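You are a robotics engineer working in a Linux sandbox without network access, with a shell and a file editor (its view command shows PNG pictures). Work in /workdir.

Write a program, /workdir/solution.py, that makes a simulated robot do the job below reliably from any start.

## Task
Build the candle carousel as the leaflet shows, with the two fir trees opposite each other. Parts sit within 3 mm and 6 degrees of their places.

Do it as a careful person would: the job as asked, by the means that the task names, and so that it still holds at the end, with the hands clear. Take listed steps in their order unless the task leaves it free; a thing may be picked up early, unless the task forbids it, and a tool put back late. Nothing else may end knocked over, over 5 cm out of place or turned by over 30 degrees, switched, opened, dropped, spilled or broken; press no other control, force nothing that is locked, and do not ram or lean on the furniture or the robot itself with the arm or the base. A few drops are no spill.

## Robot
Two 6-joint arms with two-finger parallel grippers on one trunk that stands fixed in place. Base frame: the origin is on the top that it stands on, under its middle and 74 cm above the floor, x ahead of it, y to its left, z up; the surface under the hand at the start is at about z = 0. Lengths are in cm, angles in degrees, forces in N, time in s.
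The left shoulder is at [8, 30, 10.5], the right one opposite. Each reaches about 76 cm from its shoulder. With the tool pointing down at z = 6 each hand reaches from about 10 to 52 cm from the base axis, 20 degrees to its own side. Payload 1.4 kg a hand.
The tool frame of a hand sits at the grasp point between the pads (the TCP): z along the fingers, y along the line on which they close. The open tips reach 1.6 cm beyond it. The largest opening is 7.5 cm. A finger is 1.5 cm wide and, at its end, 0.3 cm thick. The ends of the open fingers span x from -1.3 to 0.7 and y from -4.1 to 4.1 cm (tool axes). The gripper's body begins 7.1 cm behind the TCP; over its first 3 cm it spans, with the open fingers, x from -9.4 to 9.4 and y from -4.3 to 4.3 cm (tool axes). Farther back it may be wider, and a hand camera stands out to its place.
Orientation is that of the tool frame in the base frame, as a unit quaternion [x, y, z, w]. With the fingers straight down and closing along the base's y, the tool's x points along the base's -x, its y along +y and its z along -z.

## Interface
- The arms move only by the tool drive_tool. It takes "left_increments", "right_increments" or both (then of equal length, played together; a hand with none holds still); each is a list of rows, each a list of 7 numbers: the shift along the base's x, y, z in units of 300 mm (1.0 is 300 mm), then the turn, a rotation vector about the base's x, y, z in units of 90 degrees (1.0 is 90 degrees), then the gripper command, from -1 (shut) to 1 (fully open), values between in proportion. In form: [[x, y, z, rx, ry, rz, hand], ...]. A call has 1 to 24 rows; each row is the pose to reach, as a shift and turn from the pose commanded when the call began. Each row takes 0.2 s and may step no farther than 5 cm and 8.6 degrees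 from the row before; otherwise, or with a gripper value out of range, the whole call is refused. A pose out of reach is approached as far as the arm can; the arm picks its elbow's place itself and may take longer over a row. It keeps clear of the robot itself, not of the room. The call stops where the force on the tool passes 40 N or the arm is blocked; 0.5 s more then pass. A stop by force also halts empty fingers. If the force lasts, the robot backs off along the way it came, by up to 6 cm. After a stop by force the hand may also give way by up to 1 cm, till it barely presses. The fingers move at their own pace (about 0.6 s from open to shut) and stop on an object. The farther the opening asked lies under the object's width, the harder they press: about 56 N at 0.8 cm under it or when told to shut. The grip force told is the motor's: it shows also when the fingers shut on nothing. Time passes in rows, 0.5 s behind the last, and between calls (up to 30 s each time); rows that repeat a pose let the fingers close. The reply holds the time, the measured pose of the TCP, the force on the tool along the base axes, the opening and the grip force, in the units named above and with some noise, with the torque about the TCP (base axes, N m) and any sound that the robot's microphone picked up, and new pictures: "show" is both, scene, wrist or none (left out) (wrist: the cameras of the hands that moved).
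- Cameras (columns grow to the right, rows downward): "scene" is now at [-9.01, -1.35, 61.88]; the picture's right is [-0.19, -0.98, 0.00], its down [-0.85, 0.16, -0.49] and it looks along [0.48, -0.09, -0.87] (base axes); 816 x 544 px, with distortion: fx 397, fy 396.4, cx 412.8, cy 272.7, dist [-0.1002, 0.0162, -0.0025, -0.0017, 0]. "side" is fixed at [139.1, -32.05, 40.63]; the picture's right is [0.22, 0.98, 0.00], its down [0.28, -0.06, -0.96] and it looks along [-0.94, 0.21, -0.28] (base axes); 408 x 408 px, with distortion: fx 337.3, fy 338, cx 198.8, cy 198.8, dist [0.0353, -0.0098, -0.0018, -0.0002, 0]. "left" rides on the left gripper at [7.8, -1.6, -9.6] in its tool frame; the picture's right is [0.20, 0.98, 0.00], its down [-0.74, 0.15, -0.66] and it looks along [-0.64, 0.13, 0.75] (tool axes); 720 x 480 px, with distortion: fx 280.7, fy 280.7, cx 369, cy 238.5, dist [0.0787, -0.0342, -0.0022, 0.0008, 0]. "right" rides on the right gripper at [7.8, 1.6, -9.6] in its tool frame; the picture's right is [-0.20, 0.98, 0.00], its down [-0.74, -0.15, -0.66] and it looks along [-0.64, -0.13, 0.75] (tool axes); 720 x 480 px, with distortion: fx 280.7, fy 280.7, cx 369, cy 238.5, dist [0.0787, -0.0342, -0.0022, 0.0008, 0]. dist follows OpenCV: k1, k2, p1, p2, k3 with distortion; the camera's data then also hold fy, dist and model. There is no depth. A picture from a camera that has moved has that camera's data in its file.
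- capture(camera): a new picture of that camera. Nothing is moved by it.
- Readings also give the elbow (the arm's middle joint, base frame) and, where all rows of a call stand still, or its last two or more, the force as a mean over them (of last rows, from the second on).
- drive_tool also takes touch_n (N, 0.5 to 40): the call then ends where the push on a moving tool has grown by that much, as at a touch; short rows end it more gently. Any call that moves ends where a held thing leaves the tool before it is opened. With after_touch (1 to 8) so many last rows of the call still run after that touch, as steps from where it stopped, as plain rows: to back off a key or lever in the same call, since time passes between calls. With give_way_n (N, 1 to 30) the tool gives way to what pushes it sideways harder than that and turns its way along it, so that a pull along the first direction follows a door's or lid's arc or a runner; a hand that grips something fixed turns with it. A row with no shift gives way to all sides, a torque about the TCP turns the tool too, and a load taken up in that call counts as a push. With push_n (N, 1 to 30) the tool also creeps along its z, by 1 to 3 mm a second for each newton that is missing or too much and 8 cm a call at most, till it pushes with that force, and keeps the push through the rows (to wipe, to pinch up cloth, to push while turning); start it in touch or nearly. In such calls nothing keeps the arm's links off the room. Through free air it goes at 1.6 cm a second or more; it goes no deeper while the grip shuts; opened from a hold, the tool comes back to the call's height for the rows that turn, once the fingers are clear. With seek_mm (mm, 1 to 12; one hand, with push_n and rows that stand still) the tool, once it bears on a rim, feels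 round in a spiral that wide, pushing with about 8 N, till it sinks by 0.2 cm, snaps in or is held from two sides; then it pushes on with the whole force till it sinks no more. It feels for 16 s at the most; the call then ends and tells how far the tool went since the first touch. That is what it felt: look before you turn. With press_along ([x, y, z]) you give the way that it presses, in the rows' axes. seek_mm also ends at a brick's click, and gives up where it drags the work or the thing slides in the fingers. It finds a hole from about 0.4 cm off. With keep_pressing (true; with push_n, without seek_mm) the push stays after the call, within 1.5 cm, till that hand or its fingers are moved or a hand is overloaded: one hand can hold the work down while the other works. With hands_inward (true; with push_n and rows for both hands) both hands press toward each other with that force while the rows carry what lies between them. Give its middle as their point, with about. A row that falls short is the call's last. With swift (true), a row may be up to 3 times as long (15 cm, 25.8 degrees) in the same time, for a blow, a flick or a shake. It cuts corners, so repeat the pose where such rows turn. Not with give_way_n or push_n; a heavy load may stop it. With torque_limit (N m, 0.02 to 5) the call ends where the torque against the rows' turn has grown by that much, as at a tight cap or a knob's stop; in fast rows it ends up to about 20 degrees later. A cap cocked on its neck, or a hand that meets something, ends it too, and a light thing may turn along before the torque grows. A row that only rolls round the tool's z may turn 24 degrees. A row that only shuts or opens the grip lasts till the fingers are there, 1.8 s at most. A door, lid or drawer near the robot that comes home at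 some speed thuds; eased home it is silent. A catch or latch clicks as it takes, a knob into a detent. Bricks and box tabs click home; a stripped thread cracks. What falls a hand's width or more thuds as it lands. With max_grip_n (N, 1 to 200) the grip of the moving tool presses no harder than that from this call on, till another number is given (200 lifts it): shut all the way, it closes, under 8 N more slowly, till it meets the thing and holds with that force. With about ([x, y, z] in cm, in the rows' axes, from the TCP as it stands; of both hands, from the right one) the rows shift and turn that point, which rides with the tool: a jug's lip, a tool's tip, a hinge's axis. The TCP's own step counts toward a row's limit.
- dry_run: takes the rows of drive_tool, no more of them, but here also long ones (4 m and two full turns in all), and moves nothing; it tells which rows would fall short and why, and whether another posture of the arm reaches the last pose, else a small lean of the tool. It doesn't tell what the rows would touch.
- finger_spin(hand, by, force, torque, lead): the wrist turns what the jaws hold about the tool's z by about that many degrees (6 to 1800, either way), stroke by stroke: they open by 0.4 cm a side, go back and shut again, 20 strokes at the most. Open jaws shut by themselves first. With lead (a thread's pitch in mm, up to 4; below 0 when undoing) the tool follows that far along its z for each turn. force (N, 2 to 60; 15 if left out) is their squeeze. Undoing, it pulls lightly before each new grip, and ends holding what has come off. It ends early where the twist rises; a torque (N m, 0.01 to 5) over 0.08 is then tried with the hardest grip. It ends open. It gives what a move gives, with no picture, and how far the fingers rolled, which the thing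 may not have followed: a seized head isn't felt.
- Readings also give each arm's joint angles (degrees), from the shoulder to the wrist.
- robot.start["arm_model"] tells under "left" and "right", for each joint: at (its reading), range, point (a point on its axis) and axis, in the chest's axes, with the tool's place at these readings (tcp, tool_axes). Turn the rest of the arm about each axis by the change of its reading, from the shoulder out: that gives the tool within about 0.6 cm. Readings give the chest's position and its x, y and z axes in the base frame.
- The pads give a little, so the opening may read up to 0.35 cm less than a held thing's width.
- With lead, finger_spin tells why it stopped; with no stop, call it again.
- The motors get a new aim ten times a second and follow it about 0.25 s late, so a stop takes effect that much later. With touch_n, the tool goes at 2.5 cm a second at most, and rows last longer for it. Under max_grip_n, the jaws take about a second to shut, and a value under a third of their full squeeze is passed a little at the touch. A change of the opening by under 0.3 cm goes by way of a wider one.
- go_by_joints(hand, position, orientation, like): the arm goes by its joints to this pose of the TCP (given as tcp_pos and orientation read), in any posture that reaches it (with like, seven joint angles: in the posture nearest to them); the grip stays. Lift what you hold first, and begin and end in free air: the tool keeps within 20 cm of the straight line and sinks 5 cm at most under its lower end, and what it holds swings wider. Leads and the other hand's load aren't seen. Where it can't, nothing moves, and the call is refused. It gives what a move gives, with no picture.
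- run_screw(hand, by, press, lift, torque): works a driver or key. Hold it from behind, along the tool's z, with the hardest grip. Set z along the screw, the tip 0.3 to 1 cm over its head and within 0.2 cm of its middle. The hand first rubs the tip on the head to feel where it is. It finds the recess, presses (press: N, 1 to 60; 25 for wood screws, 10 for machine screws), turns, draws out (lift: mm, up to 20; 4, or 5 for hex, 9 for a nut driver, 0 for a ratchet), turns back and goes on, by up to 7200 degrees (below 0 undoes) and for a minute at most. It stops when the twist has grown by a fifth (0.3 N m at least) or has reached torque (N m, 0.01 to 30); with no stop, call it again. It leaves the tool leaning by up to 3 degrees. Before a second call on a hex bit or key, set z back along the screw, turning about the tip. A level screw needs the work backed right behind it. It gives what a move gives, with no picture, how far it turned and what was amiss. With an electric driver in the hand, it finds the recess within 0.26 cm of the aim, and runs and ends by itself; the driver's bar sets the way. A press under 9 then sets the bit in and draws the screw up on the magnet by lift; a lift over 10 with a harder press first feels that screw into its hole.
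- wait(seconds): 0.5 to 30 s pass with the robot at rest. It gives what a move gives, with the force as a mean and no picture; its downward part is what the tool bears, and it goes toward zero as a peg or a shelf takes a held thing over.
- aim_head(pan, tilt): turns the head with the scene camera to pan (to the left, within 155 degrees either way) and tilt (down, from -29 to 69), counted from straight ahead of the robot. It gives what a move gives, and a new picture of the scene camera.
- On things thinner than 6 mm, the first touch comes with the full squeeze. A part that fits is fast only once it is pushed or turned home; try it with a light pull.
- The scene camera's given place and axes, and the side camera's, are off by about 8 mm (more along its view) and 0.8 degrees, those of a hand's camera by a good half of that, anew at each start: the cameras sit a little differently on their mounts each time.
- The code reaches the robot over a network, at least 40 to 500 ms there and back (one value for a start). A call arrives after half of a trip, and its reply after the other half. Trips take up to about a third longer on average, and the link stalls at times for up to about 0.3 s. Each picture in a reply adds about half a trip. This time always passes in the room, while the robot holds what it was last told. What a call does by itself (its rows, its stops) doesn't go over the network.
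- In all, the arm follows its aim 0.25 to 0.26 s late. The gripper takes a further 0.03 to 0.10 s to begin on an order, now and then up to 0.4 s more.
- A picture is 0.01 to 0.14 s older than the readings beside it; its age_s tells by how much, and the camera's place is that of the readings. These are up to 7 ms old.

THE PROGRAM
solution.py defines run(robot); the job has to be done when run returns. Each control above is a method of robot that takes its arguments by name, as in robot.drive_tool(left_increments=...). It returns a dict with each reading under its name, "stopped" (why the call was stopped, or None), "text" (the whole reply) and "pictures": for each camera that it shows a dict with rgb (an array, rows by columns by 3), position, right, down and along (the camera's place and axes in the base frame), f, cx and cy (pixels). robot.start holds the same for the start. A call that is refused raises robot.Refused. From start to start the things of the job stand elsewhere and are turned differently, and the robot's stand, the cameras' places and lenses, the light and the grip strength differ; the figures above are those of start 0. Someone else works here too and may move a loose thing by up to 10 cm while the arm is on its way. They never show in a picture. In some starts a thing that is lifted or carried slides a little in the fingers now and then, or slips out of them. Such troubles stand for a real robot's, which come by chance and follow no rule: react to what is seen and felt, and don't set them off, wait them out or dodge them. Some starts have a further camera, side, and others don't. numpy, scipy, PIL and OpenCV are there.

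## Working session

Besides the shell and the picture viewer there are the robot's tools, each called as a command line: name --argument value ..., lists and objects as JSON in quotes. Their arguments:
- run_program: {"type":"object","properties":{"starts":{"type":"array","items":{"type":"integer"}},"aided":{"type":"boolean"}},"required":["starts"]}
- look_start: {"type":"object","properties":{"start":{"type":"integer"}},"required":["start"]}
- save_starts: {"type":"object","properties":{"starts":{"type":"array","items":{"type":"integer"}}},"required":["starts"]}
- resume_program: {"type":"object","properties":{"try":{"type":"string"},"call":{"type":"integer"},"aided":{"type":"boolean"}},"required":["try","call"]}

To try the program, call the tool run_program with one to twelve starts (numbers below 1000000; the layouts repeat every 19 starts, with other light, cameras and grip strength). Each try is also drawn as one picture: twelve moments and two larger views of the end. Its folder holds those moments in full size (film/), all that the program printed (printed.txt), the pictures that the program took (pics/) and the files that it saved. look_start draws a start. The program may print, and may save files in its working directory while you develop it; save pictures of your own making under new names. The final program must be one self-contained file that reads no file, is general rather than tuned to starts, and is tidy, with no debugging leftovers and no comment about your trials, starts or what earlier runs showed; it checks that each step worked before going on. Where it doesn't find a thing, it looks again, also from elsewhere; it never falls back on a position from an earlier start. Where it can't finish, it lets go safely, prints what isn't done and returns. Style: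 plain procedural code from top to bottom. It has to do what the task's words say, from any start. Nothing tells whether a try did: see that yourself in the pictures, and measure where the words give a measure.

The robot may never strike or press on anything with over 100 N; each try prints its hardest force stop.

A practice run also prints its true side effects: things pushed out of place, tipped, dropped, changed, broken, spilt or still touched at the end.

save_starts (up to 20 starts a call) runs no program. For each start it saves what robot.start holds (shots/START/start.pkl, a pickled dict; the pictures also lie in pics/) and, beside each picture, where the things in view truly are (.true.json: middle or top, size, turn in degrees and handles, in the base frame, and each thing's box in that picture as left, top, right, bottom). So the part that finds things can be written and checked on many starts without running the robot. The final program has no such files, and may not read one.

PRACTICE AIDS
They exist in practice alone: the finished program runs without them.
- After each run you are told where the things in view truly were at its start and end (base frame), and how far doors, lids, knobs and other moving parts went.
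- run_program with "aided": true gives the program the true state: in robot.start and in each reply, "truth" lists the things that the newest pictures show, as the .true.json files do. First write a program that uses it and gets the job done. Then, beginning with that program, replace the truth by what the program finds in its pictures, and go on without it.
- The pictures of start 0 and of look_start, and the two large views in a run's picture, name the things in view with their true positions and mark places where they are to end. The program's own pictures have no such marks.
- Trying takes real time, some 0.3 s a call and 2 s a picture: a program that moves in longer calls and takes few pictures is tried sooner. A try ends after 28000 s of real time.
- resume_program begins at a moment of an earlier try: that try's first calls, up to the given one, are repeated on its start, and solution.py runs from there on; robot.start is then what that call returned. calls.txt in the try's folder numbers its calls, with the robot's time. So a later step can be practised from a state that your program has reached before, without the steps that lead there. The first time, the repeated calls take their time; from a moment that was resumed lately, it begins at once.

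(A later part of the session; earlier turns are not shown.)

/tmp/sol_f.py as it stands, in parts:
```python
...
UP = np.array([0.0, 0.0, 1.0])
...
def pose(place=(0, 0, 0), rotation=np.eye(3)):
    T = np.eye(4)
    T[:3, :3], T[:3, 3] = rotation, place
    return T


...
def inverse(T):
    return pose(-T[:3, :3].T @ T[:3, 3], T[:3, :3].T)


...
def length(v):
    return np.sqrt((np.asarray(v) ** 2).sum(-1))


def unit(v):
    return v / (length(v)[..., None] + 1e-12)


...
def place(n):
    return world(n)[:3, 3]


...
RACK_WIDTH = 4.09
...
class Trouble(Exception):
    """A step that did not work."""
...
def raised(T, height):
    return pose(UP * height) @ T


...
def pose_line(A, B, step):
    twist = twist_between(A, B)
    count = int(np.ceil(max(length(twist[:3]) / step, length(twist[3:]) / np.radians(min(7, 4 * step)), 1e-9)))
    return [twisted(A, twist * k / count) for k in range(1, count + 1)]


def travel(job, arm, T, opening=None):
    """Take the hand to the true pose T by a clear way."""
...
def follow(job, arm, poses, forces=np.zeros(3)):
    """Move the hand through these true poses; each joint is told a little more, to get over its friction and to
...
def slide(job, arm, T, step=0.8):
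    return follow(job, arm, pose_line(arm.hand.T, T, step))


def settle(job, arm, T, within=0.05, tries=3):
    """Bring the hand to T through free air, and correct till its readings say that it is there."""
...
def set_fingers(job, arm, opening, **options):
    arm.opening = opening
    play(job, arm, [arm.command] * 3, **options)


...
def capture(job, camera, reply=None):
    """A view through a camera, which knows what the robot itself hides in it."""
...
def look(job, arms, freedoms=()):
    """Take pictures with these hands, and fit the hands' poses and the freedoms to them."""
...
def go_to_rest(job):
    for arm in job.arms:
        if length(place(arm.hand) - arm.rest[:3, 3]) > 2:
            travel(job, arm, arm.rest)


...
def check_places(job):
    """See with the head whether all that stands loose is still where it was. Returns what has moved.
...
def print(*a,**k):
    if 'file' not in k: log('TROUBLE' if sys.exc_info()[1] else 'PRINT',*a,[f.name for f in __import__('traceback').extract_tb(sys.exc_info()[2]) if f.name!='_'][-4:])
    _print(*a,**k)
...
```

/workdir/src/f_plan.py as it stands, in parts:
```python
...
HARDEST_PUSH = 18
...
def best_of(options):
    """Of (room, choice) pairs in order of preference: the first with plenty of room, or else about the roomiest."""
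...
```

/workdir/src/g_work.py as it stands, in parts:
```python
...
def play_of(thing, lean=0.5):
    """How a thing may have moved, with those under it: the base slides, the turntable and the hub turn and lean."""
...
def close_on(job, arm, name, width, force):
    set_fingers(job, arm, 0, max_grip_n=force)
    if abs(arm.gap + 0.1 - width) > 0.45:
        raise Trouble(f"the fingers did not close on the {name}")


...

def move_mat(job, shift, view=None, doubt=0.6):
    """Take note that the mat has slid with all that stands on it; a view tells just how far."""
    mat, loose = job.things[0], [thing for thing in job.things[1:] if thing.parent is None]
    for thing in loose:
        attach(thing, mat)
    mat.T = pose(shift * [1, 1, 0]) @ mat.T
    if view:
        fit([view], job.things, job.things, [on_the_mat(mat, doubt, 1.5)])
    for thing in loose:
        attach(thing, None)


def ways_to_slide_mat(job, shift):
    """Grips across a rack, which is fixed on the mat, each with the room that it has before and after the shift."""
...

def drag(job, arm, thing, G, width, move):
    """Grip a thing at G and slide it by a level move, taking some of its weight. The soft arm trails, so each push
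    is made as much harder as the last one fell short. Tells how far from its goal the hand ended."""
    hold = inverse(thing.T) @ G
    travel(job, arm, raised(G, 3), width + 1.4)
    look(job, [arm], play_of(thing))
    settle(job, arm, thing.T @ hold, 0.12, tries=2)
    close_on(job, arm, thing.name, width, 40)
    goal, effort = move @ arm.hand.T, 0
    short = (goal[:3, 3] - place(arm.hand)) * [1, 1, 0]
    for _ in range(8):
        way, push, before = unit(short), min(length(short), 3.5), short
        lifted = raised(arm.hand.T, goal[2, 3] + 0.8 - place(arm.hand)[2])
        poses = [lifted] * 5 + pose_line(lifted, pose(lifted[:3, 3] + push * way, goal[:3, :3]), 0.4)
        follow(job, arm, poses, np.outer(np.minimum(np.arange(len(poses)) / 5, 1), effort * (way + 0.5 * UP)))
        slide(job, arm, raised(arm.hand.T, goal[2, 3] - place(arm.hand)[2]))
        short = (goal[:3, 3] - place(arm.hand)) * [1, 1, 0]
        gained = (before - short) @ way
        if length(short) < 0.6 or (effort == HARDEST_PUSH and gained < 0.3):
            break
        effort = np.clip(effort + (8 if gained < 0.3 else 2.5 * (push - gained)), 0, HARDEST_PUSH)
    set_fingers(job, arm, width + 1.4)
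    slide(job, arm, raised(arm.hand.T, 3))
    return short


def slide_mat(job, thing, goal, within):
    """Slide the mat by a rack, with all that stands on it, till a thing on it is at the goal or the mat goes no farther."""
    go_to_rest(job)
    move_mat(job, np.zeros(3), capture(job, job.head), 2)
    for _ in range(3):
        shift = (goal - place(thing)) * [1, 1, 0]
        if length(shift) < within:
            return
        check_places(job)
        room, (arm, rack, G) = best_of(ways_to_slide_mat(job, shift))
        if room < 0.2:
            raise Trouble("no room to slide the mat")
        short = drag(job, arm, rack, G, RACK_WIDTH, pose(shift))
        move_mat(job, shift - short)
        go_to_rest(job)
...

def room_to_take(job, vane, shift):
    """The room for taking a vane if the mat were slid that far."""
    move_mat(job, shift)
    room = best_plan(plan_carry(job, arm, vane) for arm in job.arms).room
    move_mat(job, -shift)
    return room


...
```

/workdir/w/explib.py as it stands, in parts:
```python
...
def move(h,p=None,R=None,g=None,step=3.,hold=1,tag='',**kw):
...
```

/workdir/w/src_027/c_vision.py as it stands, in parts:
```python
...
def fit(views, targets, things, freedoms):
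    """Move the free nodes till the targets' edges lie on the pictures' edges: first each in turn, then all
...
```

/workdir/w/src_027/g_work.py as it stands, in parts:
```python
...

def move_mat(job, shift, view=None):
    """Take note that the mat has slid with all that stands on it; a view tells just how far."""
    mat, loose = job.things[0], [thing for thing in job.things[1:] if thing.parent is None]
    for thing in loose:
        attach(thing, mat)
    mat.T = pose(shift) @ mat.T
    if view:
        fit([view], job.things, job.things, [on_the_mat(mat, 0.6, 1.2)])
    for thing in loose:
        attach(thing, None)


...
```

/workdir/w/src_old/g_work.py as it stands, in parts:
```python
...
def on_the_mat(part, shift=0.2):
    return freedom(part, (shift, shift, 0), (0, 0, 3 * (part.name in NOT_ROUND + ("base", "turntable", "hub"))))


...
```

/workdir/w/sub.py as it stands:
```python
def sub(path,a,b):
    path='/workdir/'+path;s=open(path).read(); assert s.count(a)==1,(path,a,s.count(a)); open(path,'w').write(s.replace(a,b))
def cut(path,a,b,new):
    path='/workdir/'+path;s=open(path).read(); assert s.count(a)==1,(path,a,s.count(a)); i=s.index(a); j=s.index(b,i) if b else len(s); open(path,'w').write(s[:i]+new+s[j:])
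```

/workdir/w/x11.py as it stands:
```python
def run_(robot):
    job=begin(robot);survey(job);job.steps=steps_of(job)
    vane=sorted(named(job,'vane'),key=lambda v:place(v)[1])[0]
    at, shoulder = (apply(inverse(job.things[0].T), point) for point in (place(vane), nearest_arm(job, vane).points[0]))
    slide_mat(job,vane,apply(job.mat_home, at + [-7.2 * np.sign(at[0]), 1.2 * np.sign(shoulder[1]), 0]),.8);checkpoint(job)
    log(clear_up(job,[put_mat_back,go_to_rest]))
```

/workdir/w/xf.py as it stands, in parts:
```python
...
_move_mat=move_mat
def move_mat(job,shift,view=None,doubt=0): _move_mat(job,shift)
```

```bash
cd /workdir; for k in 1 308 315 210; do echo == $k; grep 'TROUBLE\|CRASH\|SLID\|DRAG\|follow drag\|STOPPED' runs/029_start$k/log.txt | cut -c1-190 | sed 's/  */ /g; s/; the commanded pose is now the measured one//' | head -40; done; sed -n '/^def play/,/^def settle/p' src/d_arm.py
```

```text
== 1
[22] SLIDE vane [ 64.65 -32.44 1.12] [ 58.71 -28.19 1.12] <[41.0, -9.9, 2.8] 135 t0 [0.7, 4.8]>
[26] DRAG rack right [ 59.74 -27.51 0.7 ] <[41.0, -9.9, 2.8] 135 t0 [0.7, 4.8]>
[31] follow drag [ 2.54 -1.82 -0.84 -2.39 -4.14 -0.38] [13.2, -4.5, -5.3] (array([-0., 0., 0.]), array([-0.3, 0.2, -0. ]))
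[33] follow drag [ 0.71 -1.38 -0.74 -1.34 -1.13 -1.27] [-0.4, -8.7, -7.1] (array([-6.5, 4.6, 4. ]), array([-2.2, 0.6, 0.1]))
[35] follow drag [-0.28 -0.2 -0.51 -0.3 0.55 -0.78] [12.4, -7.0, -4.6] (array([-8.5, 8.1, 5.9]), array([-2.8, 2.2, 0.2]))
[37] follow drag [-0.07 -0.21 -0.42 -0.19 0.25 -0.61] [11.5, -9.0, -6.6] (array([-7.6, 9.7, 6.1]), array([-1.2, 1.3, 0.1]))
[40] DRAGGED short [-0.11 0.43 -0. ] <[36.1, -5.7, 2.8] 133 t0 [0.7, 4.8]>
[43] DRAG rack right [ 54.15 -23.91 0.7 ] <[36.1, -5.7, 2.8] 133 t0 [0.7, 4.8]>
[48] follow drag [ 0.22 -0.74 -0.74 0. 0. 0. ] [-2.2, -5.0, -4.9] (array([-0., 0., 0.]), array([-0. , 0.1, 0.1]))
[50] follow drag [ 0.22 -0.41 -0.71 0.65 0.29 0.46] [9.8, -9.2, -5.4] (array([-2.4, 7.6, 4. ]), array([-0. , 0.3, 0.1]))
[52] follow drag [-0.59 3.35 -0.61 2.19 0.7 3.01] [7.8, -5.4, -6.9] (array([-6. , 14.8, 8. ]), array([-0.8, 3.9, 0.2]))
[54] follow drag [-0.53 1.96 -0.53 1.34 0.89 1.64] [5.5, 16.8, -1.7] (array([ 1.5, -8.1, 4.1]), array([ 0. , -1.2, 0.2]))
[56] follow drag [-0.41 -0.83 -0.46 0.27 1.36 -0.27] [-0.6, 11.4, -7.0] (array([ 3.9, -13.4, 7. ]), array([ 0.2, -3. , 0.3]))
[58] follow drag [ 1.81 3.35 -0.28 4.24 -3.75 4. ] [-8.7, -5.7, -10.3] (array([8.9, 9.3, 6.4]), array([2.4, 4. , 0.3]))
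[60] follow drag [ 0.98 2.1 -0.45 2.79 -2.13 2.95] [9.3, 8.5, -3.4] (array([-2. , -3.9, 2.2]), array([-0.6, -1. , 0.1]))
[62] follow drag [-0.47 0.19 -0.27 0.23 1.16 0.84] [0.4, 8.0, -6.7] (array([-4.8, -9.5, 5.3]), array([-1.6, -2.1, 0.2]))
[65] DRAGGED short [ 0.33 -0.42 -0. ] <[35.2, -4.6, 2.8] 134 t0 [0.7, 4.8]>
[67] SLID [ 58.45 -27.5 1.12] [36.58 -2.05 0.7 ] 134.0 [34.45 -4.2 0.7 ] <[35.2, -4.6, 2.8] 134 t0 [0.7, 4.8]> <[53.3, -2.4, 3.2] 134 t0 [0.7, 5.6]>
[67] SLIDE mat [36.58 -2.05 0.7 ] [42.36 -7.36 0.7 ] <[35.2, -4.6, 2.8] 134 t0 [0.7, 4.8]>
[69] DRAG rack right [ 53.65 -22.51 0.7 ] <[35.2, -4.6, 2.8] 134 t0 [0.7, 4.8]>
[75] follow drag [-2.39 2.18 -0.72 3.31 4.93 0.55] [-12.0, 4.6, 1.9] (array([ 0., -0., 0.]), array([ 0.2, -0.2, 0.1]))
[77] follow drag [-2.29 2.13 -0.57 3.3 4.62 0.19] [-13.8, 10.8, -0.9] (array([ 5.9, -5.4, 4. ]), array([ 0.3, -0.2, 0.1]))
[79] STOPPED drive_tool stopped in row 14 (right hand): the arm was blocked ['stops so far: 1', 'stopped in row 14 (right hand): the arm was block
[79] TROUBLE Trying again: the right arm was stopped: stopped in row 14 (right hand): the arm was blocked ['<lambda>', 'drag', '<lambda>', 'follow
[81] SLIDE mat [36.58 -2.06 0.7 ] [42.36 -7.36 0.7 ] <[39.3, -8.5, 2.8] 134 t0 [0.7, 4.8]>
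[84] DRAG rack right [ 57.76 -26.34 0.7 ] <[39.3, -8.5, 2.8] 134 t0 [0.7, 4.8]>
[89] follow drag [-1.6 1.28 -0.68 1.85 3.57 0.33] [0.1, 4.5, 1.5] (array([ 0., -0., 0.]), array([ 0.1, -0.2, 0.1]))
[91] follow drag [-1.4 1.1 -0.55 1.9 3.36 -0.04] [-9.2, 7.9, -1.6] (array([ 6.3, -4.9, 4. ]), array([ 0.3, -0.2, 0.2]))
[93] STOPPED drive_tool stopped in row 11 (right hand): the arm was blocked ['stops so far: 2', 'stopped in row 11 (right hand): the arm was block
[93] TROUBLE Trying again: the right arm was stopped: stopped in row 11 (right hand): the arm was blocked ['<lambda>', 'drag', '<lambda>', 'follow
[95] SLIDE mat [40.62 -5.92 0.7 ] [42.36 -7.36 0.7 ] <[42.5, -11.5, 2.8] 134 t0 [0.7, 4.8]>
[98] DRAG rack right [ 61.03 -29.36 0.7 ] <[42.5, -11.5, 2.8] 134 t0 [0.7, 4.8]>
[104] follow drag [ 1.36 -1.5 -0.71 -1.91 -1.98 -0.5 ] [11.6, -3.9, -4.7] (array([-0., 0., 0.]), array([-0.1, 0.1, 0.1]))
[106] follow drag [ 0.34 -0.64 -0.7 -0.74 -0.21 -0.3 ] [-0.7, -10.7, -9.5] (array([-5.3, 6. , 4. ]), array([-1. , 0.9, 0.1]))
[108] follow drag [ 0.19 -0.02 -0.58 -0.45 0.09 0.03] [13.4, -8.9, -7.2] (array([-5.4, 8.7, 5.1]), array([-0.3, 0.8, 0.2]))
[111] DRAGGED short [-0.21 0.24 -0. ] <[41.4, -10.4, 2.8] 134 t0 [0.7, 4.8]>
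[113] SLID [42.78 -7.87 0.7 ] [42.78 -7.87 0.7 ] 134.1 [ 40.66 -10.02 0.7 ] <[41.4, -10.4, 2.8] 134 t0 [0.7, 4.8]> <[59.5, -8.2, 3.2] 134 t0 [0.7, 5.6]>
== 308
[22] SLIDE vane [ 65.5 -32.7 1.12] [ 59.57 -28.44 1.12] <[41.0, -9.9, 2.8] 135 t0 [0.7, 4.8]>
[26] DRAG rack right [ 60.59 -27.75 0.7 ] <[41.0, -9.9, 2.8] 135 t0 [0.7, 4.8]>
[31] follow drag [ 2.29 -1.81 -0.76 -2.49 -3.8 -0.44] [15.9, -3.0, -3.5] (array([-0., 0., 0.]), array([-0.5, 0.2, 0. ]))
[33] follow drag [ 1.01 -1.37 -0.7 -1.34 -1.49 -0.77] [20.7, -4.5, -5.1] (array([-6.1, 4.5, 3.8]), array([-1.8, 0.7, 0.2]))
[35] follow drag [-0.25 0.26 -0.7 0.11 0.48 -0.85] [6.3, -8.8, -7.7] (array([-9. , 8.3, 6.1]), array([-2.8, 2.6, 0.2]))
[37] follow drag [-0.38 0.08 -0.73 0.5 0.6 -0.87] [-2.4, -10.8, -9.9] (array([-9., 8., 6.]), array([-1.6, 1.2, 0.1]))
[40] DRAGGED short [ 0.19 0.11 -0. ] <[35.8, -5.3, 2.8] 133 t0 [0.7, 4.8]>
[42] SLID [ 59.41 -29.03 1.12] [38.1 -3.1 0.7] 132.7 [35.92 -5.18 0.7 ] <[35.8, -5.3, 2.8] 133 t0 [0.7, 4.8]> <[53.9, -3.6, 3.2] 133 t0 [0.7, 5.6]>
[42] SLIDE mat [38.1 -3.1 0.7] [43.23 -7.59 0.7 ] <[35.8, -5.3, 2.8] 133 t0 [0.7, 4.8]>
[44] DRAG rack right [ 54.64 -23.86 0.7 ] <[35.8, -5.3, 2.8] 133 t0 [0.7, 4.8]>
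[49] follow drag [-2.52 2. -0.75 3.8 4.98 0.22] [-15.7, 2.4, -1.0] (array([ 0., -0., 0.]), array([ 0.1, -0.3, 0.1]))
[51] follow drag [-2.29 1.9 -0.55 3.69 4.75 -0.12] [-21.6, 8.1, -3.4] (array([ 6.1, -5.1, 4. ]), array([ 0.4, -0.3, 0.2]))
[53] STOPPED drive_tool stopped in row 14 (right hand): the arm was blocked ['stops so far: 1', 'stopped in row 14 (right hand): the arm was block
[53] TROUBLE Trying again: the right arm was stopped: stopped in row 14 (right hand): the arm was blocked ['<lambda>', 'drag', '<lambda>', 'follow
[55] SLIDE mat [38.1 -3.11 0.7 ] [43.23 -7.59 0.7 ] <[39.4, -8.8, 2.8] 133 t0 [0.7, 4.8]>
[57] SLID [41.68 -6.58 0.7 ] [41.68 -6.58 0.7 ] 132.8 [39.5 -8.66 0.7 ] <[39.4, -8.8, 2.8] 133 t0 [0.7, 4.8]> <[57.5, -7.0, 3.2] 133 t0 [0.7, 5.6]>
== 315
[22] SLIDE vane [ 65.04 -31.51 1.12] [ 59.1 -27.27 1.12] <[41.0, -9.9, 2.8] 135 t0 [0.7, 4.8]>
[26] DRAG rack right [ 60.13 -26.59 0.7 ] <[41.0, -9.9, 2.8] 135 t0 [0.7, 4.8]>
[31] follow drag [ 2.34 -1.94 -0.84 -2.64 -3.81 -0.44] [14.8, -5.0, -5.4] (array([-0., 0., 0.]), array([-0.5, 0.1, -0. ]))
[33] follow drag [ 0.72 -1.31 -0.77 -1.25 -0.92 -0.99] [19.1, -6.8, -6.1] (array([-6.3, 4.8, 4. ]), array([-2.1, 0.8, 0.1]))
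[35] follow drag [-0.42 0. -0.78 0.26 0.68 -1.11] [12.9, -7.2, -5.3] (array([-8.7, 8.3, 6. ]), array([-3. , 2.4, 0.1]))
[37] follow drag [-0.13 0.43 -0.73 0.66 0.72 -0.6 ] [12.9, -6.0, -6.8] (array([-7.3, 9.5, 6. ]), array([-1.1, 1.7, 0.1]))
[40] DRAGGED short [ 0.02 -0.24 0. ] <[35.7, -5.0, 2.8] 133 t0 [0.7, 4.8]>
[42] SLID [ 59.07 -27.33 1.12] [37.43 -1.69 0.7 ] 133.5 [35.28 -3.81 0.7 ] <[35.7, -5.0, 2.8] 133 t0 [0.7, 4.8]> <[53.8, -3.1, 3.2] 133 t0 [0.7, 5.6]>
[42] SLIDE mat [37.43 -1.69 0.7 ] [42.71 -6.47 0.7 ] <[35.7, -5.0, 2.8] 133 t0 [0.7, 4.8]>
[44] DRAG rack right [ 54.23 -22.21 0.7 ] <[35.7, -5.0, 2.8] 133 t0 [0.7, 4.8]>
[49] follow drag [-2.46 2.03 -0.73 3.43 5.15 0.22] [-15.7, 2.6, 0.7] (array([ 0., -0., 0.]), array([ 0.1, -0.3, 0.1]))
[51] follow drag [-2.29 1.99 -0.61 3.28 4.9 -0.08] [-18.7, 8.7, -3.6] (array([ 6. , -5.3, 4. ]), array([ 0.4, -0.3, 0.1]))
[53] STOPPED drive_tool stopped in row 14 (right hand): the arm was blocked ['stops so far: 1', 'stopped in row 14 (right hand): the arm was block
[53] TROUBLE Trying again: the right arm was stopped: stopped in row 14 (right hand): the arm was blocked ['<lambda>', 'drag', '<lambda>', 'follow
[55] SLIDE mat [37.43 -1.69 0.7 ] [42.71 -6.47 0.7 ] <[38.6, -8.2, 2.8] 133 t0 [0.7, 4.8]>
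[58] DRAG rack right [ 57.06 -25.47 0.7 ] <[38.6, -8.2, 2.8] 133 t0 [0.7, 4.8]>
[64] follow drag [-2.24 1.4 -0.75 2.9 5. 0.2 ] [-6.2, 3.4, 0.6] (array([ 0., -0., 0.]), array([ 0.1, -0.2, 0. ]))
[66] STOPPED drive_tool stopped in row 12 (right hand): the arm was blocked ['stops so far: 2', 'stopped in row 12 (right hand): the arm was block
[66] TROUBLE Trying again: the right arm was stopped: stopped in row 12 (right hand): the arm was blocked ['<lambda>', 'drag', '<lambda>', 'follow
[68] SLIDE mat [40.33 -4.85 0.7 ] [42.71 -6.47 0.7 ] <[38.6, -8.2, 2.8] 133 t0 [0.7, 4.8]>
[71] DRAG rack right [ 57.1 -25.51 0.7 ] <[38.6, -8.2, 2.8] 133 t0 [0.7, 4.8]>
[77] follow drag [-2.25 1.42 -0.72 2.8 5. 0.03] [-14.5, 1.8, -0.1] (array([ 0., -0., 0.]), array([ 0.1, -0.2, 0.1]))
[79] follow drag [-2.03 1.24 -0.6 2.74 4.86 -0.34] [-6.6, 7.5, 0.6] (array([ 6.8, -4.3, 4. ]), array([ 0.3, -0.2, 0.1]))
[81] STOPPED drive_tool stopped in row 13 (right hand): the arm was blocked ['stops so far: 3', 'stopped in row 13 (right hand): the arm was block
[81] TROUBLE Not done: the right arm was stopped: stopped in row 13 (right hand): the arm was blocked ['<lambda>', 'drag', '<lambda>', 'follow']
== 210
[22] SLIDE vane [ 63.96 -33.28 1.12] [ 58.05 -29. 1.12] <[41.0, -9.9, 2.8] 135 t0 [0.7, 4.8]>
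[26] DRAG rack right [ 59.08 -28.32 0.7 ] <[41.0, -9.9, 2.8] 135 t0 [0.7, 4.8]>
[33] follow drag [ 2.29 -1.92 -0.83 -2.48 -3.95 -0.53] [13.8, -3.4, -5.2] (array([-0., 0., 0.]), array([-0.5, 0.1, -0. ]))
[35] follow drag [ 0.77 -1.36 -0.72 -1.65 -1.35 -0.94] [18.2, -7.4, -6.9] (array([-6.3, 4.8, 4. ]), array([-2. , 0.8, 0.2]))
[37] follow drag [-0.36 -0.06 -0.66 0.04 0.65 -1.02] [12.6, -7.4, -6.8] (array([-8.9, 8.5, 6.1]), array([-2.9, 2.4, 0.1]))
[39] follow drag [-0.11 0.38 -0.65 0.58 0.59 -0.59] [17.2, -7.6, -5.9] (array([-7.7, 9.7, 6.2]), array([-1.2, 1.8, 0.1]))
[42] DRAGGED short [-0.06 -0.21 -0. ] <[35.8, -5.1, 2.8] 133 t0 [0.7, 4.8]>
[44] SLID [ 58.16 -29.09 1.12] [36.66 -3.35 0.7 ] 133.2 [34.49 -5.45 0.7 ] <[35.8, -5.1, 2.8] 133 t0 [0.7, 4.8]> <[53.8, -3.1, 3.2] 134 t0 [0.7, 5.6]>
[44] SLIDE mat [36.66 -3.35 0.7 ] [41.81 -8.09 0.7 ] <[35.8, -5.1, 2.8] 133 t0 [0.7, 4.8]>
[46] DRAG rack right [ 53.36 -23.96 0.7 ] <[35.8, -5.1, 2.8] 133 t0 [0.7, 4.8]>
[51] follow drag [-2.4 2.15 -0.78 3.76 4.92 0.19] [-11.9, 4.7, 1.3] (array([ 0., -0., 0.]), array([ 0.2, -0.2, 0. ]))
[53] follow drag [-2.16 2.05 -0.65 3.75 4.49 -0.03] [-18.5, 9.0, -2.9] (array([ 6. , -5.3, 4. ]), array([ 0.4, -0.3, 0.1]))
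[55] STOPPED drive_tool stopped in row 13 (right hand): the held thing left the tool ['stopped in row 13 (right hand): the held thing left the too
[55] TROUBLE Trying again: the right arm was stopped: stopped in row 13 (right hand): the held thing left the tool ['<lambda>', 'drag', '<lambda>'
[57] SLIDE mat [36.66 -3.35 0.7 ] [41.81 -8.09 0.7 ] <[37.4, -6.9, 2.8] 133 t0 [0.7, 4.8]>
[60] DRAG rack right [ 55.03 -25.77 0.7 ] <[37.4, -6.9, 2.8] 133 t0 [0.7, 4.8]>
[66] follow drag [-2.51 2.01 -0.73 3.43 5.17 -0.2 ] [-12.1, 4.0, 0.3] (array([ 0., -0., 0.]), array([ 0.2, -0.2, 0.1]))
[68] follow drag [-2.42 1.99 -0.6 3.45 4.97 -0.57] [-17.7, 8.0, -1.1] (array([ 6.2, -5. , 4. ]), array([ 0.3, -0.2, 0.1]))
[70] STOPPED drive_tool stopped in row 14 (right hand): the arm was blocked ['stops so far: 1', 'stopped in row 14 (right hand): the arm was block
[70] TROUBLE Trying again: the right arm was stopped: stopped in row 14 (right hand): the arm was blocked ['<lambda>', 'drag', '<lambda>', 'follow
[72] SLIDE mat [38.29 -5.14 0.7 ] [41.81 -8.09 0.7 ] <[40.7, -10.3, 2.8] 133 t0 [0.7, 4.8]>
[74] SLID [41.5 -8.5 0.7] [41.5 -8.5 0.7] 133.0 [ 39.32 -10.6 0.7 ] <[40.7, -10.3, 2.8] 133 t0 [0.7, 4.8]> <[58.8, -8.3, 3.2] 133 t0 [0.7, 5.6]>
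def play(job, arm, poses, **options):
    """Send the tool through these poses, given as they are read. Tells why it stopped short, if it did."""
    for first in range(0, len(poses), 24):
        part = poses[first:first + 24]
        grip = 2 * arm.opening / OPEN - 1
        rows = [[*map(float, twist_between(arm.command, T) / np.repeat([30, np.pi / 2], 3)), float(grip)] for T in part]
        try:
            reply = job.robot.drive_tool(**{arm.side + "_increments": rows}, show="none", **options)
        except job.robot.Refused as refusal:
            return str(refusal)
        take_reading(job, reply)
        arm.command = part[-1]
        if reply["stopped"] or "out of reach" in reply["text"]:
            arm.command, arm.lag = read_pose(reply, arm.side), np.zeros(6)
            return reply["stopped"] or "out of reach"
    return None


def pose_line(A, B, step):
    twist = twist_between(A, B)
    count = int(np.ceil(max(length(twist[:3]) / step, length(twist[3:]) / np.radians(min(7, 4 * step)), 1e-9)))
    return [twisted(A, twist * k / count) for k in range(1, count + 1)]


def travel(job, arm, T, opening=None):
    """Take the hand to the true pose T by a clear way."""
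    goal = joints_for(arm, T)
    if goal is None:
        raise Trouble(f"out of the {arm.side} arm's reach")
    arm.opening = arm.opening if opening is None else opening
    poses = []
    for q in joint_line(plan_path(job, arm, goal, arm.opening), 3.0)[1:]:
        poses += pose_line((poses or [arm.command])[-1], chain(arm, q)[0], 3.5)
    arm.lag = np.zeros(6)
    stop = play(job, arm, poses + poses[-1:])
    if stop:
        raise Trouble(f"the {arm.side} arm was stopped: {stop}")


def follow(job, arm, poses, forces=np.zeros(3)):
    """Move the hand through these true poses; each joint is told a little more, to get over its friction and to
    push with the forces (N, one for all poses or one for each)."""
    q, lead, read = arm.q, np.zeros(6), []
    for T, force in zip(poses, np.broadcast_to(forces, (len(poses), 3))):
        q, before = solve_joints(arm, T, q, within=1.5), q
        if q is None:
            raise Trouble(f"out of the {arm.side} arm's reach")
        lead = np.clip(lead + (q - before) / 0.15, -1, 1)
        torques = force @ np.degrees(jacobian(*chain(arm, q))[:3]) / 100
        read += pose_line((read or [arm.command])[-1], chain(arm, q + arm.lag + lead * FRICTION + torques * SOFTNESS)[0], 3.5)
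    stop = play(job, arm, read)
    if stop:
        raise Trouble(f"the {arm.side} arm was stopped: {stop}")
    return q - arm.q


def slide(job, arm, T, step=0.8):
    return follow(job, arm, pose_line(arm.hand.T, T, step))


def settle(job, arm, T, within=0.05, tries=3):
```

```bash
cd /workdir; for r in $(ls runs | sed 's/_start.*//' | sort -u); do echo -n "$r:$(ls -d runs/${r}_* | wc -l) "; done; echo; for d in runs/029_*; do stat -c '%w %n' $d | cut -c12-19,36-; stat -c '%y' $d/film.png | cut -c12-19; done; grep -n "HARDEST_PUSH\|SOFTNESS" src/*.py
```

```text
003:1 004:2 005:1 006:6 007:1 008:1 009:4 010:4 011:4 012:3 013:2 014:1 015:1 016:1 017:1 018:1 019:2 020:8 021:2 022:4 023:1 024:1 025:8 026:4 027:4 028:2 029:4 
11:56:48 runs/029_start1
00:00:00
11:56:47 runs/029_start210
00:00:00
11:56:46 runs/029_start308
00:00:00
11:56:41 runs/029_start315
00:00:00
src/d_arm.py:13:SOFTNESS = np.array([0.72, 0.72, 0.72, 5.7, 5.7, 5.7])
src/d_arm.py:350:        read += pose_line((read or [arm.command])[-1], chain(arm, q + arm.lag + lead * FRICTION + torques * SOFTNESS)[0], 3.5)
src/f_plan.py:32:HARDEST_PUSH = 18
src/g_work.py:418:        if length(short) < 0.6 or (effort == HARDEST_PUSH and gained < 0.3):
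src/g_work.py:420:        effort = np.clip(effort + (8 if gained < 0.3 else 2.5 * (push - gained)), 0, HARDEST_PUSH)
```

```bash
cd /workdir; for d in runs/025_* runs/020_*; do echo $(stat -c '%w' $d | cut -c12-19) $(stat -c '%w' $d/film.png | cut -c12-19) $d $(tail -1 $d/calls.txt | cut -c1-30); done
cat > /tmp/e.py <<'EOF'
exec(open('/workdir/w/sub.py').read())
cut('src/g_work.py','def drag(job','def room_to_take','''def drag(job, arm, thing, G, width, move):
    """Grip a thing at G and slide it by a level move. The soft arm trails, so whenever it falls short it is told to
    push a little harder and to take more of the weight. Tells how far from its goal the hand ended."""
    hold = inverse(thing.T) @ G
    travel(job, arm, raised(G, 3), width + 1.4)
    look(job, [arm], play_of(thing))
    settle(job, arm, thing.T @ hold, 0.12, tries=2)
    close_on(job, arm, thing.name, width, 40)
    goal, effort = move @ arm.hand.T, 0
    short = (goal[:3, 3] - place(arm.hand)) * [1, 1, 0]
    way = unit(short)
    for _ in range(20):
        step, before = unit(short) * min(length(short), 1.5), short
        T = pose(goal[:3, 3] - short + step + 0.8 * UP, goal[:3, :3])
        try:
            follow(job, arm, pose_line(arm.hand.T, T, 0.6), effort * way + min(effort, HARDEST_LIFT) * UP)
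        except Trouble:
            break
        short = (goal[:3, 3] - place(arm.hand)) * [1, 1, 0]
        gained = (before - short) @ way
        if short @ way < 0.3 or (effort == HARDEST_PUSH and gained < 0.1):
            break
        effort = np.clip(effort + 2 * (step @ way - gained), 0, HARDEST_PUSH)
    slide(job, arm, raised(arm.hand.T, goal[2, 3] - place(arm.hand)[2]))
    short = (goal[:3, 3] - place(arm.hand)) * [1, 1, 0]
    set_fingers(job, arm, width + 1.4)
    slide(job, arm, raised(arm.hand.T, 3))
    return short


def slide_mat(job, thing, goal, within):
    """Slide the mat by a rack, with all that stands on it, till a thing on it is at the goal or the mat goes no farther."""
    go_to_rest(job)
    move_mat(job, np.zeros(3), capture(job, job.head))
    for _ in range(3):
        shift = (goal - place(thing)) * [1, 1, 0]
        if length(shift) < within:
            return
        check_places(job)
        room, (arm, rack, G) = best_of(ways_to_slide_mat(job, shift))
        if room < 0.2:
            raise Trouble("no room to slide the mat")
        move_mat(job, shift - drag(job, arm, rack, G, RACK_WIDTH, pose(shift)))
        go_to_rest(job)
        move_mat(job, np.zeros(3), capture(job, job.head))
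        if length((goal - place(thing))[:2]) > length(shift) - 0.8:
            return


''')
sub('src/g_work.py','def move_mat(job, shift, view=None, doubt=0.6):','def move_mat(job, shift, view=None):')
sub('src/g_work.py','''        fit([view], job.things, job.things, [on_the_mat(mat, doubt, 1.5)])''','''        for doubt in (2, 0.6):
            fit([view], job.things, job.things, [on_the_mat(mat, doubt, 1.5)])''')
sub('src/f_plan.py','HARDEST_PUSH = 18','HARDEST_PUSH, HARDEST_LIFT = 16, 8')
EOF
python3 /tmp/e.py; sed -n 25,34p src/f_plan.py; sed -i 's/^def move_mat(job,shift,view=None,doubt=0)/def move_mat(job,shift,view=None)/' w/xf.py; sed -n '/^def fit(/,/^def /p' src/c_vision.py; ./mk w/x11.py
```

```text
06:03:55 06:09:46 runs/025_start201 67 186.3 s capture
06:04:28 06:06:51 runs/025_start202 23 58.2 s capture
06:03:55 06:06:26 runs/025_start203 26 56.1 s capture
06:03:55 06:08:49 runs/025_start204 56 142.9 s capture
06:04:27 06:06:48 runs/025_start205 23 55.9 s capture
06:04:29 06:06:50 runs/025_start206 23 54.3 s capture
06:04:26 06:09:43 runs/025_start207 65 142.5 s capture
06:03:55 06:08:54 runs/025_start210 57 140.1 s capture
00:50:41 00:52:55 runs/020_start0 16 44.0 s capture
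00:50:01 00:52:22 runs/020_start12 16 45.7 s capture
00:50:31 00:53:08 runs/020_start14 16 52.0 s capture
00:49:56 00:52:21 runs/020_start17 16 44.3 s capture
00:49:58 00:52:23 runs/020_start18 16 43.4 s capture
00:49:56 00:52:24 runs/020_start3 16 43.2 s capture
00:50:33 00:53:03 runs/020_start6 16 44.8 s capture
00:50:34 00:53:07 runs/020_start9 16 51.8 s capture
# The parts that are not round, and the places along them at which they may be gripped.
NOT_ROUND = dict(crossbar=(0, 2, -2, 4, -4), vane=(2.0, 2.4))
# The parts that stand on the bare mat, without a holder.
LOOSE = ("tree", "snowman", "toadstool", "crossbar", "hub")
# The height and the width at which the turntable and the hub are gripped to be turned.
TURN_GRIPS = dict(turntable=(8.4, 1.5), hub=(4.45, 1.58))
KNOB_OPENING = 2.9
HARDEST_PUSH, HARDEST_LIFT = 16, 8
PLENTY = 1.6

def fit(views, targets, things, freedoms):
    """Move the free nodes till the targets' edges lie on the pictures' edges: first each in turn, then all
    together. Returns the edges, each with how well it was found."""
    for free in freedoms:
        search_widely(views, targets, things, free)
    for widths in ((2.5, 2.0, 1.5, 1.2), (1.2, 1.0, 0.8, 0.8, 0.8)):
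        all_edges = [expected_edges(view, targets, things) for view in views]
        for edges in all_edges:
            score_edges(edges, 6 if widths[0] > 2 else 4)
        for width in widths:
            used = np.concatenate([free.used for free in freedoms])
            H, g = np.eye(len(used)), -used
            for edges in all_edges:
                now, motion = edge_motion(edges, freedoms)
                edges.miss, edges.found = match_edges(edges, now, width)
                H, g = H + motion.T * edges.found @ motion, g + motion.T @ (edges.found * edges.miss)
            shift_nodes(freedoms, np.linalg.solve(H, g))
    # Neighbouring edge points share their errors, so together they tell less than their number suggests.
    doubt = np.linalg.inv(np.eye(len(H)) + (H - np.eye(len(H))) / 4)
    for free in freedoms:
        count = len(free.used)
        free.doubt, doubt = doubt[:count, :count], doubt[count:, count:]
    return all_edges


def measure(views, targets, things):
```

```bash
cd /workdir; echo "    log('CPU',time.process_time(),'real',time.time()-DEV.t0)" >> w/x11.py; ./mk w/x11.py; grep -h 'SITS' runs/027_start308/log.txt | tail -1 | cut -c1-200; cat /sys/fs/cgroup/cpu.max; python3 -c "import os;print(os.cpu_count(),len(os.sched_getaffinity(0)))"; free -g | head -2
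```

```text
[1164] SITS vane b0.07 z0.05 a3.7 <[34.5, -10.3, 21.7] -107 t2 [20.2, 23.2]> <[29.9, -5.3, 21.7] -167 t1 [20.3, 23.2]> t 1728.1 real 7252
2 2
               total        used        free      shared  buff/cache   available
Mem:               3           0           3           0           0           3
cat: /sys/fs/cgroup/cpu.max: No such file or directory
```

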